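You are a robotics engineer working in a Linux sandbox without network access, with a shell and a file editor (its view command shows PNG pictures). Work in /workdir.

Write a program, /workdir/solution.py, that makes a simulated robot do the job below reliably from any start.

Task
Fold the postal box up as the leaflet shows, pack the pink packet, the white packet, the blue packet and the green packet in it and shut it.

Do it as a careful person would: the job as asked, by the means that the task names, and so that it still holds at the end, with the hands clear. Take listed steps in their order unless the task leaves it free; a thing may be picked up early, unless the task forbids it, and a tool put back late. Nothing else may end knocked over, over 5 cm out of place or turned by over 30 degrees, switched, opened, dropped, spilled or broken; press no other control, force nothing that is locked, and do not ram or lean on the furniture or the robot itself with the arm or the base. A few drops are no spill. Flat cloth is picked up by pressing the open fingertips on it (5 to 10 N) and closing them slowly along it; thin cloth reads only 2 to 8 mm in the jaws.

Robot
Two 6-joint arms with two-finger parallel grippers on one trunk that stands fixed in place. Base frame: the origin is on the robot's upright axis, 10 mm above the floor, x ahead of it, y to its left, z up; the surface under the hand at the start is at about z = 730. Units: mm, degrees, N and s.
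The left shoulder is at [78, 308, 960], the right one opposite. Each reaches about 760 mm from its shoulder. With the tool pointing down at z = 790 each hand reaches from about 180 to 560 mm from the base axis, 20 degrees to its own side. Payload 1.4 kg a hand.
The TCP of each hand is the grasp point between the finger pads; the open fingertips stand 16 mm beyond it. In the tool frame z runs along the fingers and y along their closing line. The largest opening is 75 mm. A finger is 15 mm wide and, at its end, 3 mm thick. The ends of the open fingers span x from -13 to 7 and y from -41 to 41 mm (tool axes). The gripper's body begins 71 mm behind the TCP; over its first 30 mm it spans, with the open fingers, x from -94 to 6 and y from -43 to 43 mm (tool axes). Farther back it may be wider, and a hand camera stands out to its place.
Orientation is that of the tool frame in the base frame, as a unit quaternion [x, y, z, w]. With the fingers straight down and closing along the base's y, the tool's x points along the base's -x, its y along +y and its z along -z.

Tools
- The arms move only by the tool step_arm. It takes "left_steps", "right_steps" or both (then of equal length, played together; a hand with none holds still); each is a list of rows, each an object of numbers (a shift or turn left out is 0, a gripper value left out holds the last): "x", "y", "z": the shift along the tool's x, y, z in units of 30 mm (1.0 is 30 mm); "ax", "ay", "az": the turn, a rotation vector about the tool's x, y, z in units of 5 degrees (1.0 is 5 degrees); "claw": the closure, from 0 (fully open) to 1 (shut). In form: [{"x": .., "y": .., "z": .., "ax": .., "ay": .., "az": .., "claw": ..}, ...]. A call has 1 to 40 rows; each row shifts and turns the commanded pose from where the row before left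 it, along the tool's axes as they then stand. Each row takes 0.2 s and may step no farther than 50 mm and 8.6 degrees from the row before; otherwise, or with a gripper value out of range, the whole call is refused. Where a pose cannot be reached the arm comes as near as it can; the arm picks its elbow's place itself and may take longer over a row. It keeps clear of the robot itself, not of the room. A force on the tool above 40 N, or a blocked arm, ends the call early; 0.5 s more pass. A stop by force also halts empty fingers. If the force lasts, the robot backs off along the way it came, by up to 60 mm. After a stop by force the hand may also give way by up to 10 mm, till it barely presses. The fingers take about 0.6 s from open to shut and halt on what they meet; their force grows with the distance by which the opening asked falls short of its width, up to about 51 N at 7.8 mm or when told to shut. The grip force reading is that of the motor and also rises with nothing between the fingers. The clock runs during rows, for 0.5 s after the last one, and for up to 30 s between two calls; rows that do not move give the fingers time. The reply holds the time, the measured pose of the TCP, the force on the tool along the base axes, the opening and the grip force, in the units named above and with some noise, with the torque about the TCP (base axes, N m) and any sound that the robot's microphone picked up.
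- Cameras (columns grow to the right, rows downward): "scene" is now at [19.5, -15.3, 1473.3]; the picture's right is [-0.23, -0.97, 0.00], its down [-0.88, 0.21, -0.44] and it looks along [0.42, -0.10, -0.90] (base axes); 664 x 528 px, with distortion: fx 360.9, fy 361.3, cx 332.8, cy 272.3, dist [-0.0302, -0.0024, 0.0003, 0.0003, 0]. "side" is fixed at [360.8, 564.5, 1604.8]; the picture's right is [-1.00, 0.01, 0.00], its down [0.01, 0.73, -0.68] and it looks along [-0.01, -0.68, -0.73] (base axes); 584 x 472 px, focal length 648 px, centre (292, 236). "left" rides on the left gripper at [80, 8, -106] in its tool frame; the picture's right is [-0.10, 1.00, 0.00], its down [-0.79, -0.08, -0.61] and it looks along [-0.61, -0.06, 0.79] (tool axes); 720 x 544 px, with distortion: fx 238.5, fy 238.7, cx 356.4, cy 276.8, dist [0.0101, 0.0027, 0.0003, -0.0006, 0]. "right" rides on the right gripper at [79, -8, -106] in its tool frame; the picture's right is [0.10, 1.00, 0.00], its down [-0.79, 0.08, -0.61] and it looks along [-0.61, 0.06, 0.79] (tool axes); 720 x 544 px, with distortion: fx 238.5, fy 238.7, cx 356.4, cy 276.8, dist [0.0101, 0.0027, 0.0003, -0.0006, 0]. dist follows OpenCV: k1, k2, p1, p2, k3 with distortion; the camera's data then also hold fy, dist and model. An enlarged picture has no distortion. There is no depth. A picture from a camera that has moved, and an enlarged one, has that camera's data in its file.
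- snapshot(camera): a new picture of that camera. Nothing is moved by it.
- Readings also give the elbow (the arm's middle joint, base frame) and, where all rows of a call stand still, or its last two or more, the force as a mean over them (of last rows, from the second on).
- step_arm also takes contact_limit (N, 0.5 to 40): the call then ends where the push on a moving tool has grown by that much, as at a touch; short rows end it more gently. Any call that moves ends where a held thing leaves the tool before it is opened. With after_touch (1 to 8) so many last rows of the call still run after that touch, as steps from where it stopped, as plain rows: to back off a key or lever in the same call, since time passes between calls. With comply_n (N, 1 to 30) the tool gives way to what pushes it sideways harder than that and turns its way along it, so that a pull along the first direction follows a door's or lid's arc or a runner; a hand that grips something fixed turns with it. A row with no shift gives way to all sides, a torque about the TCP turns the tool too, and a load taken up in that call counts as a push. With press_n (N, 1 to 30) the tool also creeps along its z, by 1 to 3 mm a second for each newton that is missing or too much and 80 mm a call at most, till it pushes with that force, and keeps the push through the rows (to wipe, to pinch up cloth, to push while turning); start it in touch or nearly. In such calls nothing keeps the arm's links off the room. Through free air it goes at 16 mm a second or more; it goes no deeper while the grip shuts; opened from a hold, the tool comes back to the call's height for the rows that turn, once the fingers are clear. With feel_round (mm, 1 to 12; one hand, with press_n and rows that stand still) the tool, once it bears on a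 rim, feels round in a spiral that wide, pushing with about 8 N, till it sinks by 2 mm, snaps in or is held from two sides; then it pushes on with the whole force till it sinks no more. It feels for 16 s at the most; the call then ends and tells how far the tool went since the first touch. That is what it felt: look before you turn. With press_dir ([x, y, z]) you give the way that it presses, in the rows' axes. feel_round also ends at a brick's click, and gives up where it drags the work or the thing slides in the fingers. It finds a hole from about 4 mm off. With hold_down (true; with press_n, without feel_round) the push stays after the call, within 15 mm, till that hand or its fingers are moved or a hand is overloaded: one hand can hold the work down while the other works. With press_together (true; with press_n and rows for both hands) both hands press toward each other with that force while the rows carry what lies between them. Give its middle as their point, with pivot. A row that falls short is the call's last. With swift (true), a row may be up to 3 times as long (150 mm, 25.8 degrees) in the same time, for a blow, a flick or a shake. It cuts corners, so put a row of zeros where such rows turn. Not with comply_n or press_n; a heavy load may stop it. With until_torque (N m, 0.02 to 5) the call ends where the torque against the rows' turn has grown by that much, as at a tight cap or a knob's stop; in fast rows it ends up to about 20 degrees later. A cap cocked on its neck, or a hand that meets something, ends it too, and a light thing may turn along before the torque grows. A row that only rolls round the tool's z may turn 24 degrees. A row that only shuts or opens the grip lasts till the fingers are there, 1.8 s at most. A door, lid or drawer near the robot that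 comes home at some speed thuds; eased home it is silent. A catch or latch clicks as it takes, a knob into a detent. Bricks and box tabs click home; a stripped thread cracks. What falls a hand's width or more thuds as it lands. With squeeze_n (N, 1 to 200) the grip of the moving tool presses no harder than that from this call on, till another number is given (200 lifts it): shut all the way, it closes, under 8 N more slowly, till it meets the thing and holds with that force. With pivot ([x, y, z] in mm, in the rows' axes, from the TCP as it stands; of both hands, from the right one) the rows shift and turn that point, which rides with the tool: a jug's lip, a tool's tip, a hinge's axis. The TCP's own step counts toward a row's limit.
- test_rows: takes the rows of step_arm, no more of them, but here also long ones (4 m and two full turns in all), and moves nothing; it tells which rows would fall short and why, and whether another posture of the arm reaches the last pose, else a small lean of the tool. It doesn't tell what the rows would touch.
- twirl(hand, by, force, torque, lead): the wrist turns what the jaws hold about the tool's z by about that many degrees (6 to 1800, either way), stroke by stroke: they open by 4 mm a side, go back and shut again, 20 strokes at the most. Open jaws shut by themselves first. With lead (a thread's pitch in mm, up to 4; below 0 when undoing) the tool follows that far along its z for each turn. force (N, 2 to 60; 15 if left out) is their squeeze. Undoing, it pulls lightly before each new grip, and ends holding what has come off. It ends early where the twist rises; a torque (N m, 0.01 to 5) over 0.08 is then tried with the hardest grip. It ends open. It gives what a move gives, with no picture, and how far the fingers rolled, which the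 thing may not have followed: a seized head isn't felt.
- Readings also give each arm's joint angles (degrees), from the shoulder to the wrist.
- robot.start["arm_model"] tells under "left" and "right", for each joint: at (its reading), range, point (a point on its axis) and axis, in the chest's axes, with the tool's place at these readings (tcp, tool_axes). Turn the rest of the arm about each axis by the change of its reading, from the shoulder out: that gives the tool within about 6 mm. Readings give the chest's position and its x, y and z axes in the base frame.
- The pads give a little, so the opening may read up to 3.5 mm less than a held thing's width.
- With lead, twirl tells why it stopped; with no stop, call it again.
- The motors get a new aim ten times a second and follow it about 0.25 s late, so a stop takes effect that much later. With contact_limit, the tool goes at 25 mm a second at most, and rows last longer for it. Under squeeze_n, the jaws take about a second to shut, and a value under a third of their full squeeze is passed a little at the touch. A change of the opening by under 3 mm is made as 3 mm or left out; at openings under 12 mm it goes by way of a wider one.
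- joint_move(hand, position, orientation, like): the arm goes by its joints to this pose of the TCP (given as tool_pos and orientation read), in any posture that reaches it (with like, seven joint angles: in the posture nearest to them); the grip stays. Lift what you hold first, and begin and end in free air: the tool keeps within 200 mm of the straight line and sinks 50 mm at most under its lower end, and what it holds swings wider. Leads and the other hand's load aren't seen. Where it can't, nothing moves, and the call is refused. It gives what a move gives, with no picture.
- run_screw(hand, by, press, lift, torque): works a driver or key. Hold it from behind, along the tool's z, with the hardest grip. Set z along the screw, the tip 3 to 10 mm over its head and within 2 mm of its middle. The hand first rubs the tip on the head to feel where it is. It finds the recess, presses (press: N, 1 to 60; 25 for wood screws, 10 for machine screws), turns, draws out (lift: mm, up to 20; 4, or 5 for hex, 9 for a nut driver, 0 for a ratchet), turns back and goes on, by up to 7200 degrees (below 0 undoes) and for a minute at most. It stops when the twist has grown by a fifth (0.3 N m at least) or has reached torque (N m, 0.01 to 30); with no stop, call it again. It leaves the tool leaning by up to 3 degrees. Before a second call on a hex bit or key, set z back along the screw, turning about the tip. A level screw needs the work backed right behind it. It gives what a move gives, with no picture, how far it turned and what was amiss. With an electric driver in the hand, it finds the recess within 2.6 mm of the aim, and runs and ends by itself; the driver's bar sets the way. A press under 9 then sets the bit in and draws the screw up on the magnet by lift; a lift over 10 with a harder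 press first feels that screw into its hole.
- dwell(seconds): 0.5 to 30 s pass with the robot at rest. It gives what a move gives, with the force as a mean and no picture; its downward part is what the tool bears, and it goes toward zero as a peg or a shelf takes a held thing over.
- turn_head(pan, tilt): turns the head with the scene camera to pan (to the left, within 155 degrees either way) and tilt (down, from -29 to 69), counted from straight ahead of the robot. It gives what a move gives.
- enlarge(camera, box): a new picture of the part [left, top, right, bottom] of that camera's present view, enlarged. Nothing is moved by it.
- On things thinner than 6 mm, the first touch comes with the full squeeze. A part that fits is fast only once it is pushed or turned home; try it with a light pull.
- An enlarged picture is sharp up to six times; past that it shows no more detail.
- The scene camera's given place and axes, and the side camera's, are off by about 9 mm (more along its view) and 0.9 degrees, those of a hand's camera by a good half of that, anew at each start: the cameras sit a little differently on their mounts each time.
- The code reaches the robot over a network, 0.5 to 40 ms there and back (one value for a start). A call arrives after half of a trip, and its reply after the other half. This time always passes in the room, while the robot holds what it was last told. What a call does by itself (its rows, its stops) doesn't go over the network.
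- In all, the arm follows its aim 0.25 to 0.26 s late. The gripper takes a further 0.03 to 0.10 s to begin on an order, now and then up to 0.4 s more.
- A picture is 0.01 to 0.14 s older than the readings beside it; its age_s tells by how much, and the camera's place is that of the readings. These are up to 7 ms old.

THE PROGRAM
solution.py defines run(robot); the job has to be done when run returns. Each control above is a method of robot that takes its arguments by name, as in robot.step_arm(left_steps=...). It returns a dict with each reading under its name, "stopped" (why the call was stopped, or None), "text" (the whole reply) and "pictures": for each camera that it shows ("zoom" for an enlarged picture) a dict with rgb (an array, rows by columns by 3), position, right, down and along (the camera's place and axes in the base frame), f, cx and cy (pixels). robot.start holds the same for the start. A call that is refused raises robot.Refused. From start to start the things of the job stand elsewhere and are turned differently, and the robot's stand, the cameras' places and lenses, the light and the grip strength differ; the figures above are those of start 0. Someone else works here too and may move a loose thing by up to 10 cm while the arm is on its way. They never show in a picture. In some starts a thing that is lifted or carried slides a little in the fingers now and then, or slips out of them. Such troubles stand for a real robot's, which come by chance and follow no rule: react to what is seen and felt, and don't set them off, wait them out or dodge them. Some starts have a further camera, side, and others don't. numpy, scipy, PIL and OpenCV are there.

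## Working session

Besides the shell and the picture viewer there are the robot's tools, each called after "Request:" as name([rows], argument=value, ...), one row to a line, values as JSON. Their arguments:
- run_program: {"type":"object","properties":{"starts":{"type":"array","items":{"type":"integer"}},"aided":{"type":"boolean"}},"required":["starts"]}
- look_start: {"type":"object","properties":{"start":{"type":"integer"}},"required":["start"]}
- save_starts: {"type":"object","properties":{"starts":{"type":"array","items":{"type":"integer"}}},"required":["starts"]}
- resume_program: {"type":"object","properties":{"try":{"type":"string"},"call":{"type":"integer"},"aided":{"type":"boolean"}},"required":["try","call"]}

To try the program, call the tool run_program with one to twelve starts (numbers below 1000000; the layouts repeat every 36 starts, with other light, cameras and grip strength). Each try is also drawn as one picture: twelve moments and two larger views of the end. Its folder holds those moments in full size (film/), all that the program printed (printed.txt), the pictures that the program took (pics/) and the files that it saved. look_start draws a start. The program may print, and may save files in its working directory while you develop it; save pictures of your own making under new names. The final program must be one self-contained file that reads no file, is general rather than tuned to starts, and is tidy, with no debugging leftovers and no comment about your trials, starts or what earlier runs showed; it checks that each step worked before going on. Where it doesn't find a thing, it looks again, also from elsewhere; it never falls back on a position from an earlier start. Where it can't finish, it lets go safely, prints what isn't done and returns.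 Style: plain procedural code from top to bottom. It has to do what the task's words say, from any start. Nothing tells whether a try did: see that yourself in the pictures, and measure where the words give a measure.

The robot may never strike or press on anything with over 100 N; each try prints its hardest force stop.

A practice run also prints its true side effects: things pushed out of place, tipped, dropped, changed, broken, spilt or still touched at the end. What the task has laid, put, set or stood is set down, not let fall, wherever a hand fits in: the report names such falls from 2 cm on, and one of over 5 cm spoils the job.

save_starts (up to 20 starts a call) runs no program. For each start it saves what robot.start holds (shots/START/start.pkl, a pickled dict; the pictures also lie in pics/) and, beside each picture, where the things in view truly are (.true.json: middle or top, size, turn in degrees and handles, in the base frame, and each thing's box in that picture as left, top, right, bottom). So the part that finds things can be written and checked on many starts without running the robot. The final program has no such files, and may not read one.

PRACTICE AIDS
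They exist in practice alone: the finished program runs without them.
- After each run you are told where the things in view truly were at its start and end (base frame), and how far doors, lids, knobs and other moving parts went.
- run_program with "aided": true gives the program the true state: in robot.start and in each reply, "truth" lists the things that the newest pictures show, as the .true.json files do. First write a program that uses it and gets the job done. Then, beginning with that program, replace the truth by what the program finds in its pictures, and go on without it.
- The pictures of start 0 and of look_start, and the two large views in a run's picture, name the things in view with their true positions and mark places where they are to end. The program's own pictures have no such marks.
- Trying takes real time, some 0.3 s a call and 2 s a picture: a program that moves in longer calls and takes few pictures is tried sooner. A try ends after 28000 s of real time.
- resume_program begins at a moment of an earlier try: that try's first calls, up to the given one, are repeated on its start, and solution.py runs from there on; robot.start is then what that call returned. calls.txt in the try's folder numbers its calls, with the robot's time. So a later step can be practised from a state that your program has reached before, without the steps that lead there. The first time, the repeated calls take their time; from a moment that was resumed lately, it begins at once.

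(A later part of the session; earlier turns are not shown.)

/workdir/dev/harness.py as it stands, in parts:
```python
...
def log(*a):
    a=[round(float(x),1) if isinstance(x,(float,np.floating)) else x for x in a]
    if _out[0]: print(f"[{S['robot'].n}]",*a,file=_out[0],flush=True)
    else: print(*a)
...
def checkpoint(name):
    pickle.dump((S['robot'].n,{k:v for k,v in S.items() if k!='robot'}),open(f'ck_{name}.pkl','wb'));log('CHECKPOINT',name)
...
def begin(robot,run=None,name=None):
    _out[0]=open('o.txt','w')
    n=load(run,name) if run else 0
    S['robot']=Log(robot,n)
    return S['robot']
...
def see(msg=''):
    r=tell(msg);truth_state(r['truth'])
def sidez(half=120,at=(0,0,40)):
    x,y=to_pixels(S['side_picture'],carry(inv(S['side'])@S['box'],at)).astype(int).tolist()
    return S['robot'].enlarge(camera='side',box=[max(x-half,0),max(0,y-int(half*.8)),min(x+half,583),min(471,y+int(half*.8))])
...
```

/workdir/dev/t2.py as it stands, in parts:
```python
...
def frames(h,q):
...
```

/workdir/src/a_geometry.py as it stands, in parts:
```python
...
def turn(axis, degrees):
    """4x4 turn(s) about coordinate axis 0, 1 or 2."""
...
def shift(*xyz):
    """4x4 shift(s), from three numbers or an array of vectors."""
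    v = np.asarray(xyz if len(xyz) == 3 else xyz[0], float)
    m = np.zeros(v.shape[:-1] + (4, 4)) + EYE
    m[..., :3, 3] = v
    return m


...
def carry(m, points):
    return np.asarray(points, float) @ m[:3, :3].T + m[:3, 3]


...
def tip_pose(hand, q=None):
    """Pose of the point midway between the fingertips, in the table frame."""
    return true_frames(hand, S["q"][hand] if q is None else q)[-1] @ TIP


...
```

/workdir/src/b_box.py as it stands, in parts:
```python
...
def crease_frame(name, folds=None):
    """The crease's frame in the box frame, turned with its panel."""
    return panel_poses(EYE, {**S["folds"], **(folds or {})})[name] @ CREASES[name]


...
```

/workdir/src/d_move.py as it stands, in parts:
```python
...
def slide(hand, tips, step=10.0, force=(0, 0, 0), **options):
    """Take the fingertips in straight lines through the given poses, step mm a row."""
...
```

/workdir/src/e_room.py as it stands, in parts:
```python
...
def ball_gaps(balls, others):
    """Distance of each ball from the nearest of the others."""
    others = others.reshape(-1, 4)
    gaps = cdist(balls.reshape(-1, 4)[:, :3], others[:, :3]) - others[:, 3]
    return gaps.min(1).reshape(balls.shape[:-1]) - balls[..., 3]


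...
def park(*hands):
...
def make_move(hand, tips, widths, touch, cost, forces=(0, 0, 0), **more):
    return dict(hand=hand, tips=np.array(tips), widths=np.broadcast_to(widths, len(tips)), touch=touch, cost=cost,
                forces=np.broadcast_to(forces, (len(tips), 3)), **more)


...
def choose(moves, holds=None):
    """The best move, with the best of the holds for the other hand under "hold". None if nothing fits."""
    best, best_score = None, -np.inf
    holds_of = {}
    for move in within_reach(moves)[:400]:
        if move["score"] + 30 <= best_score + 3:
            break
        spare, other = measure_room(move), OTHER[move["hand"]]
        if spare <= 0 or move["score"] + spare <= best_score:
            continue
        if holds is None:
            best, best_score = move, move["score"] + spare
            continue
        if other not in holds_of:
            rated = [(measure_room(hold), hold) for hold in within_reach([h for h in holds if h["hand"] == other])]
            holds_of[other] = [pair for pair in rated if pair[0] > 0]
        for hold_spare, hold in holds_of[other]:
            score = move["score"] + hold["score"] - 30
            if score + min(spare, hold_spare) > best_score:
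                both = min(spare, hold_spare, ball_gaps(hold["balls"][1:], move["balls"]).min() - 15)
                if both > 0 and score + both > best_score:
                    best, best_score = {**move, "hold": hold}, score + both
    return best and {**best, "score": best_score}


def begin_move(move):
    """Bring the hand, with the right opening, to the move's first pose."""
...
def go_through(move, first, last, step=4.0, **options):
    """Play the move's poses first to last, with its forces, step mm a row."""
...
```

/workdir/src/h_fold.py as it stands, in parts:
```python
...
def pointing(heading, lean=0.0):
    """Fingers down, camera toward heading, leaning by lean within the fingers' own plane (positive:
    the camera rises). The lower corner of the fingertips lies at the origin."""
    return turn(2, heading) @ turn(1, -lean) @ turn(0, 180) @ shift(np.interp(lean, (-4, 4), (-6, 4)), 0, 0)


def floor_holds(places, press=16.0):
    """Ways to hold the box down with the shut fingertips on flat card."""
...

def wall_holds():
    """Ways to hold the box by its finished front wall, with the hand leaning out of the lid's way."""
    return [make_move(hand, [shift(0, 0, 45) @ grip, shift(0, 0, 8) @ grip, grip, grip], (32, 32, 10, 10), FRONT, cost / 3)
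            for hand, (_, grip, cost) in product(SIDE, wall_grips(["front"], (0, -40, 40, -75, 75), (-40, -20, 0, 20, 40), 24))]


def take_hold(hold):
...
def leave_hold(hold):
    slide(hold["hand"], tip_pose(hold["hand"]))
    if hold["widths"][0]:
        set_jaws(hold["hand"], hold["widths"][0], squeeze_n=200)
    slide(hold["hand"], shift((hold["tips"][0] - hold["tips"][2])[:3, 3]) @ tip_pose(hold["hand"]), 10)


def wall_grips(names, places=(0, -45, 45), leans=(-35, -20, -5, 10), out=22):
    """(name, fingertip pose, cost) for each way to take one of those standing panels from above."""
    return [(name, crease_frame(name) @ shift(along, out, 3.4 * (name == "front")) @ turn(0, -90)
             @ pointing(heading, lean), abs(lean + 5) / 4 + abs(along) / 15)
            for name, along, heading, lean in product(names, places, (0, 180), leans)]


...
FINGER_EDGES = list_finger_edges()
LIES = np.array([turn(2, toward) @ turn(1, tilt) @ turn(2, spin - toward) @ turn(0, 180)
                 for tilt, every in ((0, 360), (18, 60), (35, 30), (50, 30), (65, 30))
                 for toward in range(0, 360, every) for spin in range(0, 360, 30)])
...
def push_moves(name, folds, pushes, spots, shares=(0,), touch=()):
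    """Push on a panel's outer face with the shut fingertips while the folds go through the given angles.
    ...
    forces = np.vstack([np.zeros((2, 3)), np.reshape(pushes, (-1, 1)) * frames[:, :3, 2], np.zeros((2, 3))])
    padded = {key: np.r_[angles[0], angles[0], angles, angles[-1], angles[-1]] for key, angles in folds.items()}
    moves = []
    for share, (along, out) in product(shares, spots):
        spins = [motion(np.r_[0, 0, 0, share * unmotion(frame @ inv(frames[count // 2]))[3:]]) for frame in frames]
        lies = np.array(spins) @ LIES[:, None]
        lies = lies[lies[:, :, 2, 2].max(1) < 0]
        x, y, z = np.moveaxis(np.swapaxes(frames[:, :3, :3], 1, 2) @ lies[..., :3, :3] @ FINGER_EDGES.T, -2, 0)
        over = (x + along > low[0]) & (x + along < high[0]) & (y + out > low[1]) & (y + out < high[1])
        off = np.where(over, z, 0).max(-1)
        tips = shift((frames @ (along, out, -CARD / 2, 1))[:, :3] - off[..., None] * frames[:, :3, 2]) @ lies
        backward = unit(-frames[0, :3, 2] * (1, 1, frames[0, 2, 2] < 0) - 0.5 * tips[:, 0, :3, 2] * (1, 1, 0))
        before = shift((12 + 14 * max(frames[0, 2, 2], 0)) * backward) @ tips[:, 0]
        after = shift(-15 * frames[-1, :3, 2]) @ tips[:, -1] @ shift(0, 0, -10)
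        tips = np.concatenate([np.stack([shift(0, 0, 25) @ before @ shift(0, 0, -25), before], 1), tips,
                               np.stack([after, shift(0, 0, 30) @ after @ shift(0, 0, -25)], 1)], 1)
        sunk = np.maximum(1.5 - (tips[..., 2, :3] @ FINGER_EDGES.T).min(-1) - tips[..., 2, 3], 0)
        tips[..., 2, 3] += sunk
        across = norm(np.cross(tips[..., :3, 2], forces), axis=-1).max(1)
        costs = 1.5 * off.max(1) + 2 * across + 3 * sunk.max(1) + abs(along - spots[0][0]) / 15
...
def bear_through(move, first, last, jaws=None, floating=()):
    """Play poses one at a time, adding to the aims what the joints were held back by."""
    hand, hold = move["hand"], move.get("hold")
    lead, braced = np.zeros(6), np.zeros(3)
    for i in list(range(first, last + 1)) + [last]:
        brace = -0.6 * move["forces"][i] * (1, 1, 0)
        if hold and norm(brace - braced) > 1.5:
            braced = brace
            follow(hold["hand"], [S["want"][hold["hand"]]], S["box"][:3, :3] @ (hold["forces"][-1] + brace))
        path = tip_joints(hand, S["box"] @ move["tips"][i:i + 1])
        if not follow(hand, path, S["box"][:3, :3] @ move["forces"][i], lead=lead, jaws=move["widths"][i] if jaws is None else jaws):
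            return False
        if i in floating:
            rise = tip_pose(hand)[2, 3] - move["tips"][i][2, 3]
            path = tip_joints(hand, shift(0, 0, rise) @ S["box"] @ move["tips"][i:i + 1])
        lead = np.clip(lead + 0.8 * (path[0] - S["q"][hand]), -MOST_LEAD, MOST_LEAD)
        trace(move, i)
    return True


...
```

```bash
cd /workdir && python3 - <<'E'
p='src/h_fold.py';s=open(p).read()
s=s.replace('''        over = (x + along > low[0]) & (x + along < high[0]) & (y + out > low[1]) & (y + out < high[1])
        off = np.where(over, z, 0).max(-1)
        tips = shift((frames @ (along, out, -CARD / 2, 1))[:, :3] - off[..., None] * frames[:, :3, 2]) @ lies
''','''        out = np.reshape(out, (-1, 1))
        over = (x + along > low[0]) & (x + along < high[0]) & (y + out > low[1]) & (y + out < high[1])
        off = np.where(over, z, 0).max(-1)
        tips = shift((frames @ (along, 0, -CARD / 2, 1))[:, :3] + out * frames[:, :3, 1] - off[..., None] * frames[:, :3, 2]) @ lies
''')
s+='''

LID = ("table", "lid", "flap", "back", "front", "top", "inner")


def swing_moves():
    """Push the lid up from behind and on until it hangs over the box."""
    back, lid = S["folds"]["back"], S["folds"]["lid"]
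    folds = {"back": np.r_[np.linspace(back, 90, 7), [90] * 7], "lid": np.r_[lid, [max(lid, 12)] * 6, np.linspace(20, 62, 7)]}
    outs = np.interp(folds["back"] + folds["lid"], (75, 125), (155, 90))
    moves = push_moves("lid", folds, np.r_[0, 240 / outs[1:]], [(0, outs), (-40, outs), (40, outs)], (0, 0.2), ("flap",))
    return [{**move, "held": 11} for move in moves]


def tuck_moves():
    """One fingertip bears on the lid while the other bends the flap in behind the front wall."""
    rows = []
    for lid, flap, width, push in ((55, 81, 72, (0, 0)), (62, 81, 72, (0, 0)), (70, 81, 72, (0.5, -1.6)), (70, 85, 0, (0, -1.6)),
                                   (70, 98, 0, (-2, -2)), (70, 110, 0, (-3.5, -2)), (74, 110, 0, (-3.5, -2)), (78, 108, 0, (-3.5, -2)),
                                   (81, 100, 0, (-3, -3)), (82, 95, 72, (0, -3)), (86, 92, 72, (0, -4)), (90, 90, 72, (0, -6)),
                                   (90, 90, 72, (0, -14)), (90, 90, 72, (0, 0)), (65, 90, 72, (0, 0))):
        folds = {"back": 90, "lid": lid, "flap": flap}
        top = carry(crease_frame("lid", folds), (0, 146, -CARD / 2))[[0, 2]]
        x, z = carry(crease_frame("flap", folds), (0, 27, -CARD / 2))[[0, 2]] - top
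        tilt, width = np.arctan2(-z, x) if width == 0 else 0.35, width or np.hypot(x, z)
        rows.append((*top + width / 2 * np.array([np.cos(tilt), -np.sin(tilt)]), np.degrees(tilt), width, *push, max(lid, 62), flap))
    x, z, tilt, width, fx, fz, lid, flap = np.array(rows).T
    lid[-1] = 90
    spans = shift(np.c_[x, 0 * x, z]) @ turn(1, tilt)
    return [make_move(hand, shift(0, along, 0) @ spans @ pointing(heading, lean), width, LID, abs(lean) / 3 + abs(along) / 5,
                      np.c_[fx, 0 * x, fz], folds={"back": 90 + 0 * x, "lid": lid, "flap": flap})
            for hand, along, heading, lean in product(SIDE, (0, -25, 25), (90, -90), (-25, -12, 0, 12, 25))]


def backing_moves():
    """Set the shut fingertips against the back wall."""
    return push_moves("back", {"back": np.full(3, 90.0), "lid": np.full(3, 70.0)}, (0, 1, 2), [(0, 32), (-40, 32), (40, 32)], touch=("lid",))
'''
open(p,'w').write(s)
p='src/e_room.py';s=open(p).read()
s=s.replace('''ball_gaps(hold["balls"][1:], move["balls"]).min()''','''ball_gaps(hold["balls"][1:], move["balls"][:move.get("held")]).min()''')
open(p,'w').write(s)
E
cat > solution.py <<'E'
exec(open('/workdir/dev/harness.py').read())
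def run(robot):
    robot=begin(robot,46,'up');see();S['folds']['back']=31
    S['trace']=1;S['watch']=('left wing','right wing','flap')
    H=[{**h,'folds':{'back':90,'lid':28}} for h in floor_holds([(x,y) for x in (25,45) for y in (-30,0,30)],12)]
    m=choose(swing_moves(),H);a=m['hand'];b=OTHER[a];log(a,m['score'],m['tips'][2][:3,2],m['tips'][-3][:3,2])
    take_hold(m['hold']);begin_move(m);go_through(m,1,1,10);S['trace']=0;bear_through(m,2,10);S['trace']=1
    S['folds'].update(back=90,lid=28);leave_hold(m.pop('hold'));park(b)
    bear_through(m,11,15);S['folds'].update(back=90,lid=62);see();sidez(90,(0,0,60));checkpoint('swung')
    t=choose([k for k in tuck_moves() if k['hand']==b]);log(t['score'])
    begin_move(t);bear_through(t,1,2)
    go_through(m,16,17,8)
    k=choose([k for k in backing_moves() if k['hand']==a]);log(k['score'])
    begin_move(k);go_through(k,1,3,5);checkpoint('backed')
    t['hold']={**k,'forces':[np.zeros(3)]}
    bear_through(t,3,8);sidez(90,(0,0,60));checkpoint('tucked')
    bear_through(t,9,12);sidez(90,(0,0,60));checkpoint('pressed')
    go_through(t,13,14,5);see();go_through(k,5,6,5);see();sidez(90,(0,0,60))
E
python3 dev/dry.py 19000 | grep -v 'err' | tail -12
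```

```text
[966]  None 
[966] right 18.9 [ 0.8 -0.  -0.6] [ 0.8 -0.  -0.6]
[992]  None 
[993] CHECKPOINT swung
[993] 60.0
[999] 57.0
[1002] CHECKPOINT backed
[1011] CHECKPOINT tucked
[1017] CHECKPOINT pressed
[1019]  None 
[1021]  None 
 dry time 2.8
```

Request:
resume_program(try="046_start25", call=965, aided=true)

```text
start 25: the program ran to its end; ended at 1548 s after 56 calls; force stops 0; side effects: none; picture: runs/047_start25/film.png
truly, at the start (base frame, mm): postal box middle [399.0, -1.0, 736.0], turned 151.0 degrees; packet middle [579.0, 335.0, 748.0], turned -2.0 degrees; postal box inside top [398.0, -2.0, 738.0], turned 151.0 degrees; packet middle [517.0, 255.0, 744.0], turned 3.0 degrees; packet middle [587.0, 162.0, 745.0], turned -153.0 degrees; packet middle [694.0, 255.0, 749.0], turned -61.0 degrees; postal box back wall middle [344.0, -103.0, 736.0], turned to -0.0 degrees (shut 90.0, open 0.0); postal box right back ear middle [229.0, -40.0, 736.0], turned to 0.0 degrees (shut 90.0, open 0.0); postal box lid middle [291.0, -200.0, 736.0], turned to 0.0 degrees (shut 90.0, open 0.0); postal box right side middle [284.0, 61.0, 736.0], turned to 0.0 degrees (shut 90.0, open 0.0); postal box right lid wing middle [183.0, -145.0, 736.0], turned to 0.0 degrees (shut 90.0, open 0.0); postal box left back ear middle [459.0, -164.0, 736.0], turned to 0.0 degrees (shut 90.0, open 0.0); postal box left side middle [514.0, -63.0, 736.0], turned to 0.0 degrees (shut 90.0, open 0.0); postal box right front ear middle [340.0, 165.0, 736.0], turned to -0.0 degrees (shut 90.0, open 0.0); postal box left lid wing middle [395.0, -260.0, 736.0], turned to 0.0 degrees (shut 90.0, open 0.0); postal box front wall middle [454.0, 101.0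, 736.0], turned to -0.0 degrees (shut 90.0, open 0.0)
truly, at the end (base frame, mm): postal box middle [508.0, 320.0, 736.0], turned 163.0 degrees; packet middle [630.0, 418.0, 748.0], turned -68.0 degrees; postal box inside top [508.0, 318.0, 738.0], turned 163.0 degrees; packet middle [562.0, 423.0, 744.0], turned -17.0 degrees; packet middle [625.0, 202.0, 745.0], turned -175.0 degrees; packet middle [694.0, 255.0, 749.0], turned -61.0 degrees; postal box lid middle [453.0, 143.0, 833.0], turned to 7.8 degrees (shut 90.0, open 0.0); postal box back wall middle [475.0, 215.0, 752.0], turned to 41.1 degrees (shut 90.0, open 0.0); postal box right back ear middle [405.0, 257.0, 761.0], turned to 85.1 degrees (shut 90.0, open 0.0); postal box right lid wing middle [359.0, 185.0, 848.0], turned to 87.7 degrees (shut 90.0, open 0.0); postal box lid flap middle [440.0, 101.0, 913.0], turned to 80.8 degrees (shut 90.0, open 0.0); postal box left lid wing middle [557.0, 123.0, 848.0], turned to 81.9 degrees (shut 90.0, open 0.0); postal box left back ear middle [558.0, 209.0, 761.0], turned to 84.7 degrees (shut 90.0, open 0.0); postal box right side middle [406.0, 351.0, 760.0], turned to 88.8 degrees (shut 90.0, open 0.0); postal box left side middle [610.0, 288.0, 760.0], turned to 88.7 degrees (shut 90.0, open 0.0); postal box wall top middle [534.0, 404.0, 785.0], turned to 76.8 degrees (shut 90.0, open 0.0)
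truly, parts that move: postal box back wall turns from 90 (shut) to 0 (open) degrees: -0 at the start, -0 to 90.5 on the way, 41.1 at the end; postal box right back ear turns from 90 (shut) to 0 (open) degrees: 0 at the start, 0 to 90 on the way, 85.1 at the end; postal box lid turns from 90 (shut) to 0 (open) degrees: 0 at the start, -1.5 to 26.3 on the way, 7.8 at the end; postal box right side turns from 90 (shut) to 0 (open) degrees: 0 at the start, 0 to 88.8 on the way, 88.8 at the end; postal box right lid wing turns from 90 (shut) to 0 (open) degrees: 0 at the start, 0 to 87.8 on the way, 87.7 at the end; postal box left back ear turns from 90 (shut) to 0 (open) degrees: 0 at the start, 0 to 87.9 on the way, 84.7 at the end; postal box left side turns from 90 (shut) to 0 (open) degrees: 0 at the start, 0 to 88.8 on the way, 88.7 at the end; postal box right front ear turns from 90 (shut) to 0 (open) degrees: -0 at the start, -0 to -0 on the way, -0 at the end
```

```bash
cd /workdir && dev/o | sed 's/front 90 top 79 inner 10.//'; python3 dev/mont.py last zoom 1:8 4 400
```

```text
/workdir/runs/047_start25
[966]  ([415.0, 43.0, 736.0], 70.0, 0) lid 6 flap 81 LW 82
[966] right 18.9 [ 0.8 -0.  -0.6] [ 0.8 -0.  -0.6]
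[986] 11 back 90/59 lid 34/12 LW 82 RW 88 flap 81 | err -0 2 -4 | F 2 0 -2 w 0 42 | box 105 1 1 0
[987] 12 back 90/59 lid 41/12 LW 82 RW 88 flap 81 | err -0 -1 -3 | F 2 -0 -2 w 0 42 | box 112 1 1 0
[988] 13 back 90/58 lid 48/12 LW 82 RW 88 flap 81 | err -2 0 -2 | F 3 -0 -2 w 0 41 | box 116 2 1 0
[989] 14 back 90/57 lid 55/12 LW 82 RW 88 flap 81 | err -1 1 -3 | F 2 -0 -1 w 0 42 | box 122 3 1 0
[990] 15 back 90/56 lid 62/11 LW 82 RW 88 flap 81 | err -2 3 -2 | F 1 0 0 w 0 42 | box 127 5 1 0
[991] 15 back 90/56 lid 62/11 LW 82 RW 88 flap 81 | err -0 -1 -1 | F -1 -0 1 w 0 41 | box 131 4 1 0
[992]  ([456.0, 167.0, 736.0], 71.0, 0) top 77 back 56 lid 11 flap 81 RS 89 RBE 87 RW 88 LS 89 LBE 87 LW 82
[993] CHECKPOINT swung
[993] 51.0
[996] 1 back 90/56 lid 62/11 flap 81/81 LW 82 RW 88 flap 81 | err 1 2 -4 | F -0 -0 -0 w 72 0 | box 1 -1 -0 0
[997] 2 back 90/56 lid 70/11 flap 81/81 LW 82 RW 88 flap 81 | err 1 4 -6 | F 0 -1 -1 w 72 0 | box 1 -1 -0 0
[998] 2 back 90/56 lid 70/11 flap 81/81 LW 82 RW 88 flap 81 | err 1 -1 -3 | F -0 -0 1 w 72 0 | box 1 -1 -0 0
[999] 57.0
[1001] CHECKPOINT backed
[1002] 3 back 90/36 lid 70/8 flap 85/81 LW 82 RW 88 flap 81 | err 1 6 -8 | F -1 -0 1 w 42 0 | box 125 2 2 0
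[1003] 4 back 90/36 lid 70/8 flap 98/81 LW 82 RW 88 flap 81 | err -7 0 1 | F -0 -0 1 w 38 0 | box 125 2 2 0
[1005] 5 back 90/36 lid 70/8 flap 110/81 LW 82 RW 88 flap 81 | err -9 1 2 | F 0 0 1 w 33 0 | box 125 2 2 0
[1006] 6 back 90/36 lid 74/8 flap 110/81 LW 82 RW 88 flap 81 | err -0 -1 -1 | F 0 -1 1 w 33 0 | box 125 2 2 0
[1007] 7 back 90/36 lid 78/8 flap 108/81 LW 82 RW 88 flap 81 | err -0 1 0 | F 1 -0 1 w 33 0 | box 125 2 2 0
[1008] 8 back 90/36 lid 81/8 flap 100/81 LW 82 RW 88 flap 81 | err 3 1 -5 | F 0 -1 -1 w 37 0 | box 125 2 2 0
[1009] 8 back 90/36 lid 81/8 flap 100/81 LW 82 RW 88 flap 81 | err -2 5 -5 | F 0 -1 1 w 37 0 | box 125 2 2 0
[1010] CHECKPOINT tucked
[1011] 9 back 90/36 lid 82/8 flap 95/81 LW nan RW 88 flap 81 | err 2 6 -12 | F 0 -0 -0 w 72 0 | box 125 2 2 0
[1012] 10 back 90/36 lid 86/8 flap 92/81 LW nan RW 88 flap 81 | err 2 3 -1 | F -0 -1 0 w 72 0 | box 125 2 2 0
[1013] 11 back 90/36 lid 90/8 flap 90/81 LW nan RW 88 flap 81 | err 0 1 -6 | F -1 -1 -3 w 72 0 | box 125 2 2 0
[1014] 12 back 90/36 lid 90/8 flap 90/81 LW nan RW 88 flap 81 | err 7 5 -10 | F -0 -0 -2 w 72 0 | box 125 2 2 0
[1015] 12 back 90/36 lid 90/8 flap 90/81 LW nan RW 88 flap 81 | err 2 6 -9 | F -1 -1 -1 w 72 0 | box 125 2 2 0
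[1016] CHECKPOINT pressed
[1018]  ([495.0, 286.0, 736.0], 73.0, 0) top 77 inner 102 back 36 lid 8 flap 81 RS 89 RBE 85 RW 88 LBE 84 LW 82
[1020]  ([508.0, 320.0, 736.0], 73.0, 0) top 77 back 41 lid 8 flap 81 RS 89 RBE 85 RW 88 LS 89 LBE 85 LW 82
/workdir/runs/047_start25 7
```

View /workdir/dev/a.png

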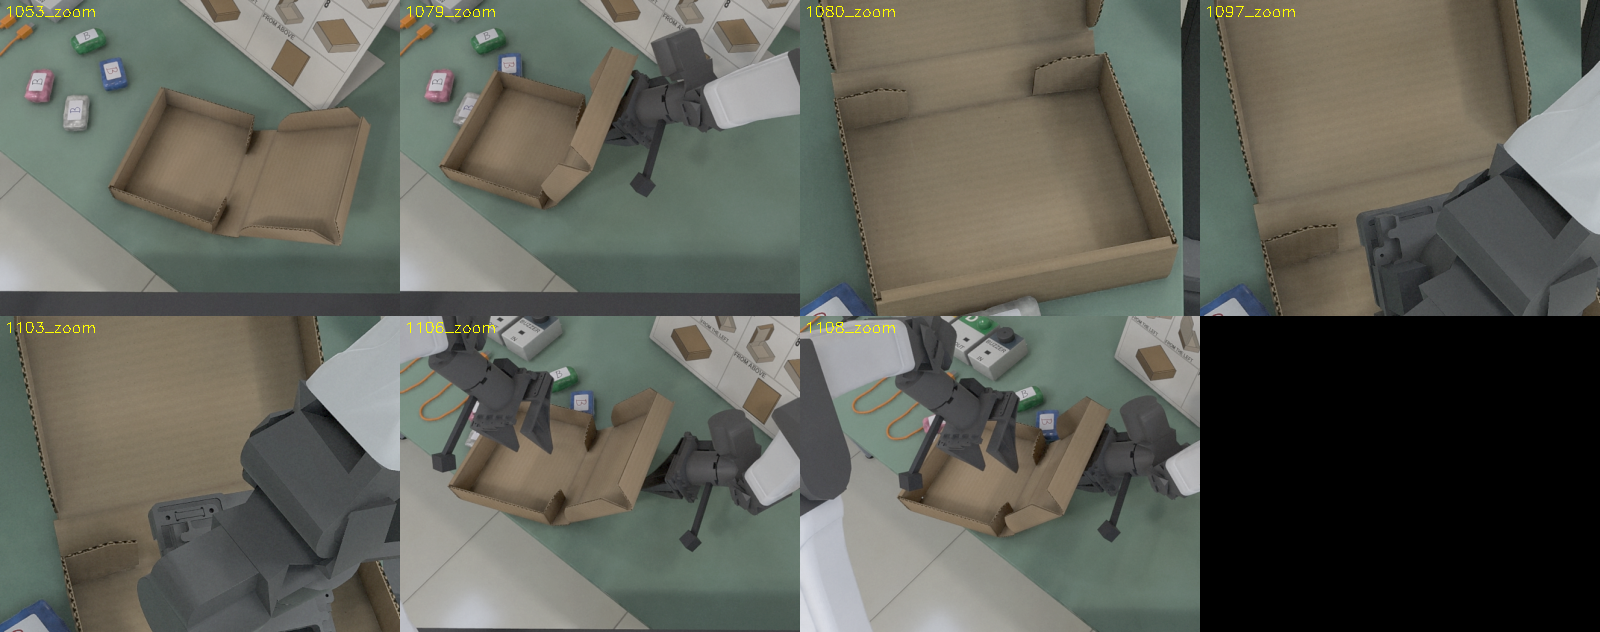

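```bash
cd /workdir && python3 - <<'E'
p='src/h_fold.py';s=open(p).read()
a=s.index('def wall_holds');b=s.index('def wall_grips')
s=s[:a]+'''def stop_holds(end, folds):
    """Ways to set the shut fingertips against the front (end = 1) or back (-1) wall, from outside."""
    holds = []
    for hand, y, lie in product(SIDE, (0, -25, 25), LIES):
        if end * lie[0, 2] < -0.4:
            edges = carry(lie, FINGER_EDGES)
            off = -(end * edges[edges[:, 2] < 22, 0]).min()
            tip = shift(end * (93.1 + off), y, 28) @ lie
            holds.append(make_move(hand, [shift(45 * end, 0, 45) @ tip, shift(12 * end, 0, 0) @ tip, tip, tip], 0, LID,
                                   off + abs(y) / 4, [(0, 0, 0)] * 3 + [(-0.4 * end, 0, 0)], folds=folds))
    return holds


def take_hold(hold):
    begin_move(hold)
    return go_through(hold, 1, 1, 12) and go_through(hold, 2, 2, 2.5) and go_through(hold, 3, 3)


def leave_hold(hold):
    slide(hold["hand"], tip_pose(hold["hand"]))
    slide(hold["hand"], S["box"] @ hold["tips"][0], 10)


'''+s[b:]
a=s.index('def backing_moves');s=s[:a].rstrip()+'\n'
s=s.replace('''    moves = push_moves("lid", folds, np.r_[0, 240 / outs[1:]], [(0, outs), (-40, outs), (40, outs)], (0, 0.2), ("flap",))
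    return [{**move, "held": 11} for move in moves]
''','''    return push_moves("lid", folds, np.r_[0, 240 / outs[1:]], [(0, outs), (-25, outs), (25, outs)], (0, 0.2), ("flap",))
''')
s=s.replace("norm(brace - braced) > 1.5","norm(brace - braced) > 0.6 + 0.05 * norm(hold[\"forces\"][-1])")
open(p,'w').write(s)
p='src/e_room.py';s=open(p).read()
s=s.replace('''move["balls"][:move.get("held")])''','''move["balls"])''')
open(p,'w').write(s)
E
cat > solution.py <<'E'
exec(open('/workdir/dev/harness.py').read())
def run(robot):
    robot=begin(robot,46,'up');see();S['folds']['back']=31
    S['trace']=1;S['watch']=('left wing','right wing')
    m=choose(swing_moves(),stop_holds(1,{'back':90,'lid':62}));a=m['hand'];b=OTHER[a];log(a,m['score'],m['tips'][2][:3,2],m['tips'][-3][:3,2])
    take_hold(m['hold']);begin_move(m);go_through(m,1,1,10);bear_through(m,2,15)
    S['folds'].update(back=90,lid=62);sidez(90,(0,0,60));checkpoint('swung')
    leave_hold(m.pop('hold'));see()
    t=choose([k for k in tuck_moves() if k['hand']==b]);log(t['score'])
    begin_move(t);bear_through(t,1,2)
    go_through(m,16,17,8)
    k=choose([k for k in stop_holds(-1,{'back':90,'lid':70}) if k['hand']==a]);log(k['score'])
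    take_hold(k);checkpoint('backed')
    t['hold']=k
    bear_through(t,3,8);sidez(90,(0,0,60));checkpoint('tucked')
    bear_through(t,9,12);sidez(90,(0,0,60));checkpoint('pressed')
    go_through(t,13,14,5);see();leave_hold(k);see();sidez(90,(0,0,60))
E
python3 dev/dry.py 19000 | grep -v 'err' | tail -12
```

```text
[966]  None 
[966] right 46.0 [ 0.8 -0.  -0.6] [ 0.8 -0.  -0.6]
[989] CHECKPOINT swung
[992]  None 
[992] 60.0
[998] 59.1
[1003] CHECKPOINT backed
[1013] CHECKPOINT tucked
[1019] CHECKPOINT pressed
[1021]  None 
[1024]  None 
 dry time 0.8
```

Request:
resume_program(try="046_start25", call=965, aided=true)

```text
start 25: the program ran to its end; ended at 1545 s after 61 calls; force stops 1, the hardest at 44 N; side effects: post box lid is still touched; post box flap is still touched; picture: runs/048_start25/film.png
truly, at the start (base frame, mm): postal box middle [399.0, -1.0, 736.0], turned 151.0 degrees; packet middle [579.0, 335.0, 748.0], turned -2.0 degrees; postal box inside top [398.0, -2.0, 738.0], turned 151.0 degrees; packet middle [517.0, 255.0, 744.0], turned 3.0 degrees; packet middle [587.0, 162.0, 745.0], turned -153.0 degrees; packet middle [694.0, 255.0, 749.0], turned -61.0 degrees; postal box back wall middle [344.0, -103.0, 736.0], turned to -0.0 degrees (shut 90.0, open 0.0); postal box right back ear middle [229.0, -40.0, 736.0], turned to 0.0 degrees (shut 90.0, open 0.0); postal box lid middle [291.0, -200.0, 736.0], turned to 0.0 degrees (shut 90.0, open 0.0); postal box right side middle [284.0, 61.0, 736.0], turned to 0.0 degrees (shut 90.0, open 0.0); postal box right lid wing middle [183.0, -145.0, 736.0], turned to 0.0 degrees (shut 90.0, open 0.0); postal box left back ear middle [459.0, -164.0, 736.0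], turned to 0.0 degrees (shut 90.0, open 0.0); postal box left side middle [514.0, -63.0, 736.0], turned to 0.0 degrees (shut 90.0, open 0.0); postal box right front ear middle [340.0, 165.0, 736.0], turned to -0.0 degrees (shut 90.0, open 0.0); postal box left lid wing middle [395.0, -260.0, 736.0], turned to 0.0 degrees (shut 90.0, open 0.0); postal box front wall middle [454.0, 101.0, 736.0], turned to -0.0 degrees (shut 90.0, open 0.0)
truly, at the end (base frame, mm): postal box middle [455.0, 146.0, 736.0], turned 160.0 degrees; packet middle [579.0, 335.0, 748.0], turned -2.0 degrees; postal box inside top [454.0, 145.0, 738.0], turned 160.0 degrees; packet middle [519.0, 262.0, 744.0], turned -8.0 degrees; packet middle [624.0, 189.0, 745.0], turned -154.0 degrees; packet middle [694.0, 255.0, 749.0], turned -61.0 degrees; postal box lid middle [441.0, 109.0, 845.0], turned to 55.8 degrees (shut 90.0, open 0.0); postal box lid flap middle [468.0, 181.0, 893.0], turned to 84.8 degrees (shut 90.0, open 0.0); postal box back wall middle [421.0, 56.0, 760.0], turned to 79.1 degrees (shut 90.0, open 0.0); postal box left lid wing middle [542.0, 88.0, 834.0], turned to 89.3 degrees (shut 90.0, open 0.0); postal box right lid wing middle [351.0, 159.0, 834.0], turned to 89.6 degrees (shut 90.0, open 0.0); postal box wall top middle [486.0, 229.0, 785.0], turned to 76.7 degrees (shut 90.0, open 0.0); postal box right back ear middle [350.0, 91.0, 759.0], turned to 89.2 degrees (shut 90.0, open 0.0); postal box left back ear middle [498.0, 36.0, 759.0], turned to 89.2 degrees (shut 90.0, open 0.0); postal box inner wall middle [484.0, 226.0, 762.0], turned to 102.2 degrees (shut 90.0, open 0.0); postal box front wall middle [487.0, 232.0, 760.0], turned to 89.6 degrees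 (shut 90.0, open 0.0)
truly, parts that move: postal box back wall turns from 90 (shut) to 0 (open) degrees: -0 at the start, -0 to 90.8 on the way, 79.1 at the end; postal box right back ear turns from 90 (shut) to 0 (open) degrees: 0 at the start, 0 to 99 on the way, 89.2 at the end; postal box lid turns from 90 (shut) to 0 (open) degrees: 0 at the start, 0 to 62.6 on the way, 55.8 at the end; postal box right side turns from 90 (shut) to 0 (open) degrees: 0 at the start, 0 to 88.8 on the way, 88.8 at the end; postal box right lid wing turns from 90 (shut) to 0 (open) degrees: 0 at the start, 0 to 91.8 on the way, 89.6 at the end; postal box left back ear turns from 90 (shut) to 0 (open) degrees: 0 at the start, 0 to 96.8 on the way, 89.2 at the end; postal box left side turns from 90 (shut) to 0 (open) degrees: 0 at the start, 0 to 91.4 on the way, 91.4 at the end; postal box right front ear turns from 90 (shut) to 0 (open) degrees: -0 at the start, -0 to -0 on the way, -0 at the end
```

```bash
cd /workdir && dev/o | sed 's/front 90 top 79 inner 10.//'; python3 dev/mont.py last zoom 2:10 4 400
```

```text
/workdir/runs/048_start25
[966]  ([415.0, 43.0, 736.0], 70.0, 0) lid 6 flap 81 LW 82
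[966] right 46.0 [ 0.8 -0.  -0.6] [ 0.8 -0.  -0.6]
[973] 2 back 31/31 lid 6/6 LW 82 RW 88 | err -0 4 -1 | F 2 -0 -2 w 0 42 | box -2 0 0 0
[975] 3 back 41/47 lid 12/7 LW 82 RW 88 | err 4 -0 5 | F -0 0 0 w 0 42 | box -3 -1 1 0
[976] 4 back 51/54 lid 12/9 LW 82 RW 88 | err 1 -1 0 | F 0 0 -0 w 0 42 | box -3 -1 1 0
[977] 5 back 60/62 lid 12/10 LW 82 RW 88 | err 1 -5 2 | F 2 0 -2 w 0 42 | box -3 -2 1 1
[978] 6 back 70/71 lid 12/12 LW 82 RW 88 | err -1 -1 -6 | F 2 0 -1 w 0 41 | box -2 -2 1 0
[979] 7 back 80/80 lid 12/13 LW 82 RW 88 | err 1 1 -2 | F 1 -0 -0 w 0 41 | box -3 -2 1 2
[980] 8 back 90/88 lid 12/14 LW 82 RW 88 | err -1 0 -1 | F 2 -0 -1 w 0 42 | box -3 -2 1 2
[981] 9 back 90/90 lid 20/18 LW 82 RW 88 | err -3 0 0 | F 4 -0 -2 w 0 42 | box -3 -2 1 2
[982] 10 back 90/90 lid 27/27 LW 82 RW 88 | err 0 -1 1 | F 5 -0 -3 w 0 41 | box -3 -3 2 2
[983] 11 back 90/90 lid 34/35 LW 82 RW 88 | err 2 -1 2 | F 4 0 -3 w 0 42 | box -2 -4 2 0
[984] 12 back 90/90 lid 41/42 LW 82 RW 88 | err 2 -1 2 | F 4 -0 -3 w 0 41 | box -2 -4 2 0
[985] 13 back 90/91 lid 48/42 LW 82 RW 88 | err -1 -3 8 | F 7 0 -7 w 0 42 | box 2 -6 3 0
[986] 14 back 90/91 lid 55/42 LW 81 RW 88 | err 1 -4 15 | F 10 0 -10 w 0 42 | box 10 -8 3 0
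[987] 15 back 90/91 lid 62/42 LW 80 RW 88 | err 6 -10 23 | F 14 1 -16 w 0 41 | box 22 -12 5 0
[988] 15 back 90/91 lid 62/42 LW 80 RW 88 | err 8 -8 22 | F 15 1 -20 w 0 42 | box 24 -11 5 0
[989] CHECKPOINT swung
[992]  ([434.0, 79.0, 736.0], 73.0, 0) front 90 top 77 inner 102 back 91 lid 42 flap 81 RBE 96 RW 88 LBE 95 LW 80
[992] 58.4
[995] 1 back 90/91 lid 62/42 flap 81/81 LW 80 RW 88 | err -24 -5 24 | F 3 1 -9 w 72 3 | box 10 3 -0 0
[996] 2 back 90/91 lid 70/42 flap 81/81 LW 80 RW 88 | err -32 -4 37 | F 6 1 -18 w 73 7 | box 11 3 -0 0
[997] 2 back 90/91 lid 70/43 flap 81/81 LW 79 RW 88 | err -30 -3 33 | F 9 2 -27 w 74 10 | box 12 4 -0 0
[998] 59.1
[1002] CHECKPOINT backed
[1003] STOPPED stopped in row 2 (left hand): the held thing left the tool; the commanded pose is now the measured one
[1004] 3 back 90/86 lid 70/37 flap 85/90 LW 80 RW 88 | err -17 1 25 | F 1 0 -12 w 42 9 | box 71 9 2 0
[1006] STOPPED stopped in row 1 (left hand): the held thing left the tool; the commanded pose is now the measured one
[1007] 4 back 90/72 lid 70/56 flap 98/88 LW 82 RW 88 | err -19 0 17 | F 1 1 -14 w 39 14 | box 72 7 -0 0
[1009] STOPPED stopped in row 1 (left hand): the held thing left the tool; the commanded pose is now the measured one
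[1010] 5 back 90/72 lid 70/55 flap 110/94 LW 82 RW 88 | err -18 -2 19 | F 2 -0 -15 w 33 49 | box 74 6 -1 0
[1011] 6 back 90/71 lid 74/58 flap 110/94 LW 83 RW 88 | err -11 -2 26 | F 2 -1 -18 w 33 49 | box 81 6 1 0
[1012] 7 back 90/75 lid 78/59 flap 108/107 LW 90 RW 91 | err -4 -2 28 | F -1 -2 -22 w 37 17 | box 81 6 1 0
[1013] 8 back 90/77 lid 81/60 flap 100/111 LW 91 RW 92 | err -3 0 31 | F -5 -2 -30 w 40 19 | box 81 6 1 0
[1014] 8 back 90/78 lid 81/60 flap 100/113 LW 91 RW 92 | err -4 0 29 | F -8 -3 -33 w 41 22 | box 81 6 1 0
[1015] CHECKPOINT tucked
[1016] 9 back 90/80 lid 82/61 flap 95/95 LW 91 RW 92 | err -18 -6 27 | F 1 1 -15 w 74 10 | box 69 -1 -3 0
[1017] 10 back 90/82 lid 86/62 flap 92/88 LW 90 RW 92 | err -14 -6 32 | F 0 1 -28 w 74 16 | box 69 -1 -3 0
[1018] 11 back 90/82 lid 90/63 flap 90/89 LW 90 RW 91 | err -14 -3 34 | F -0 2 -41 w 75 25 | box 69 -1 -3 0
[1019] STOPPED stopped in row 1 (left hand): the force on the tool passed its limit at 44 N (the readings are from after the stop); the commanded pose is now the measured one
[1020] CHECKPOINT pressed
[1022]  ([455.0, 146.0, 736.0], 70.0, 0) front 90 top 77 inner 102 back 79 lid 56 flap 85 RBE 89 RW 90 LBE 89 LW 89
[1025]  ([455.0, 146.0, 736.0], 70.0, 0) front 90 top 77 inner 102 back 79 lid 56 flap 85 RBE 89 RW 90 LBE 89 LW 89
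/workdir/runs/048_start25 7
```

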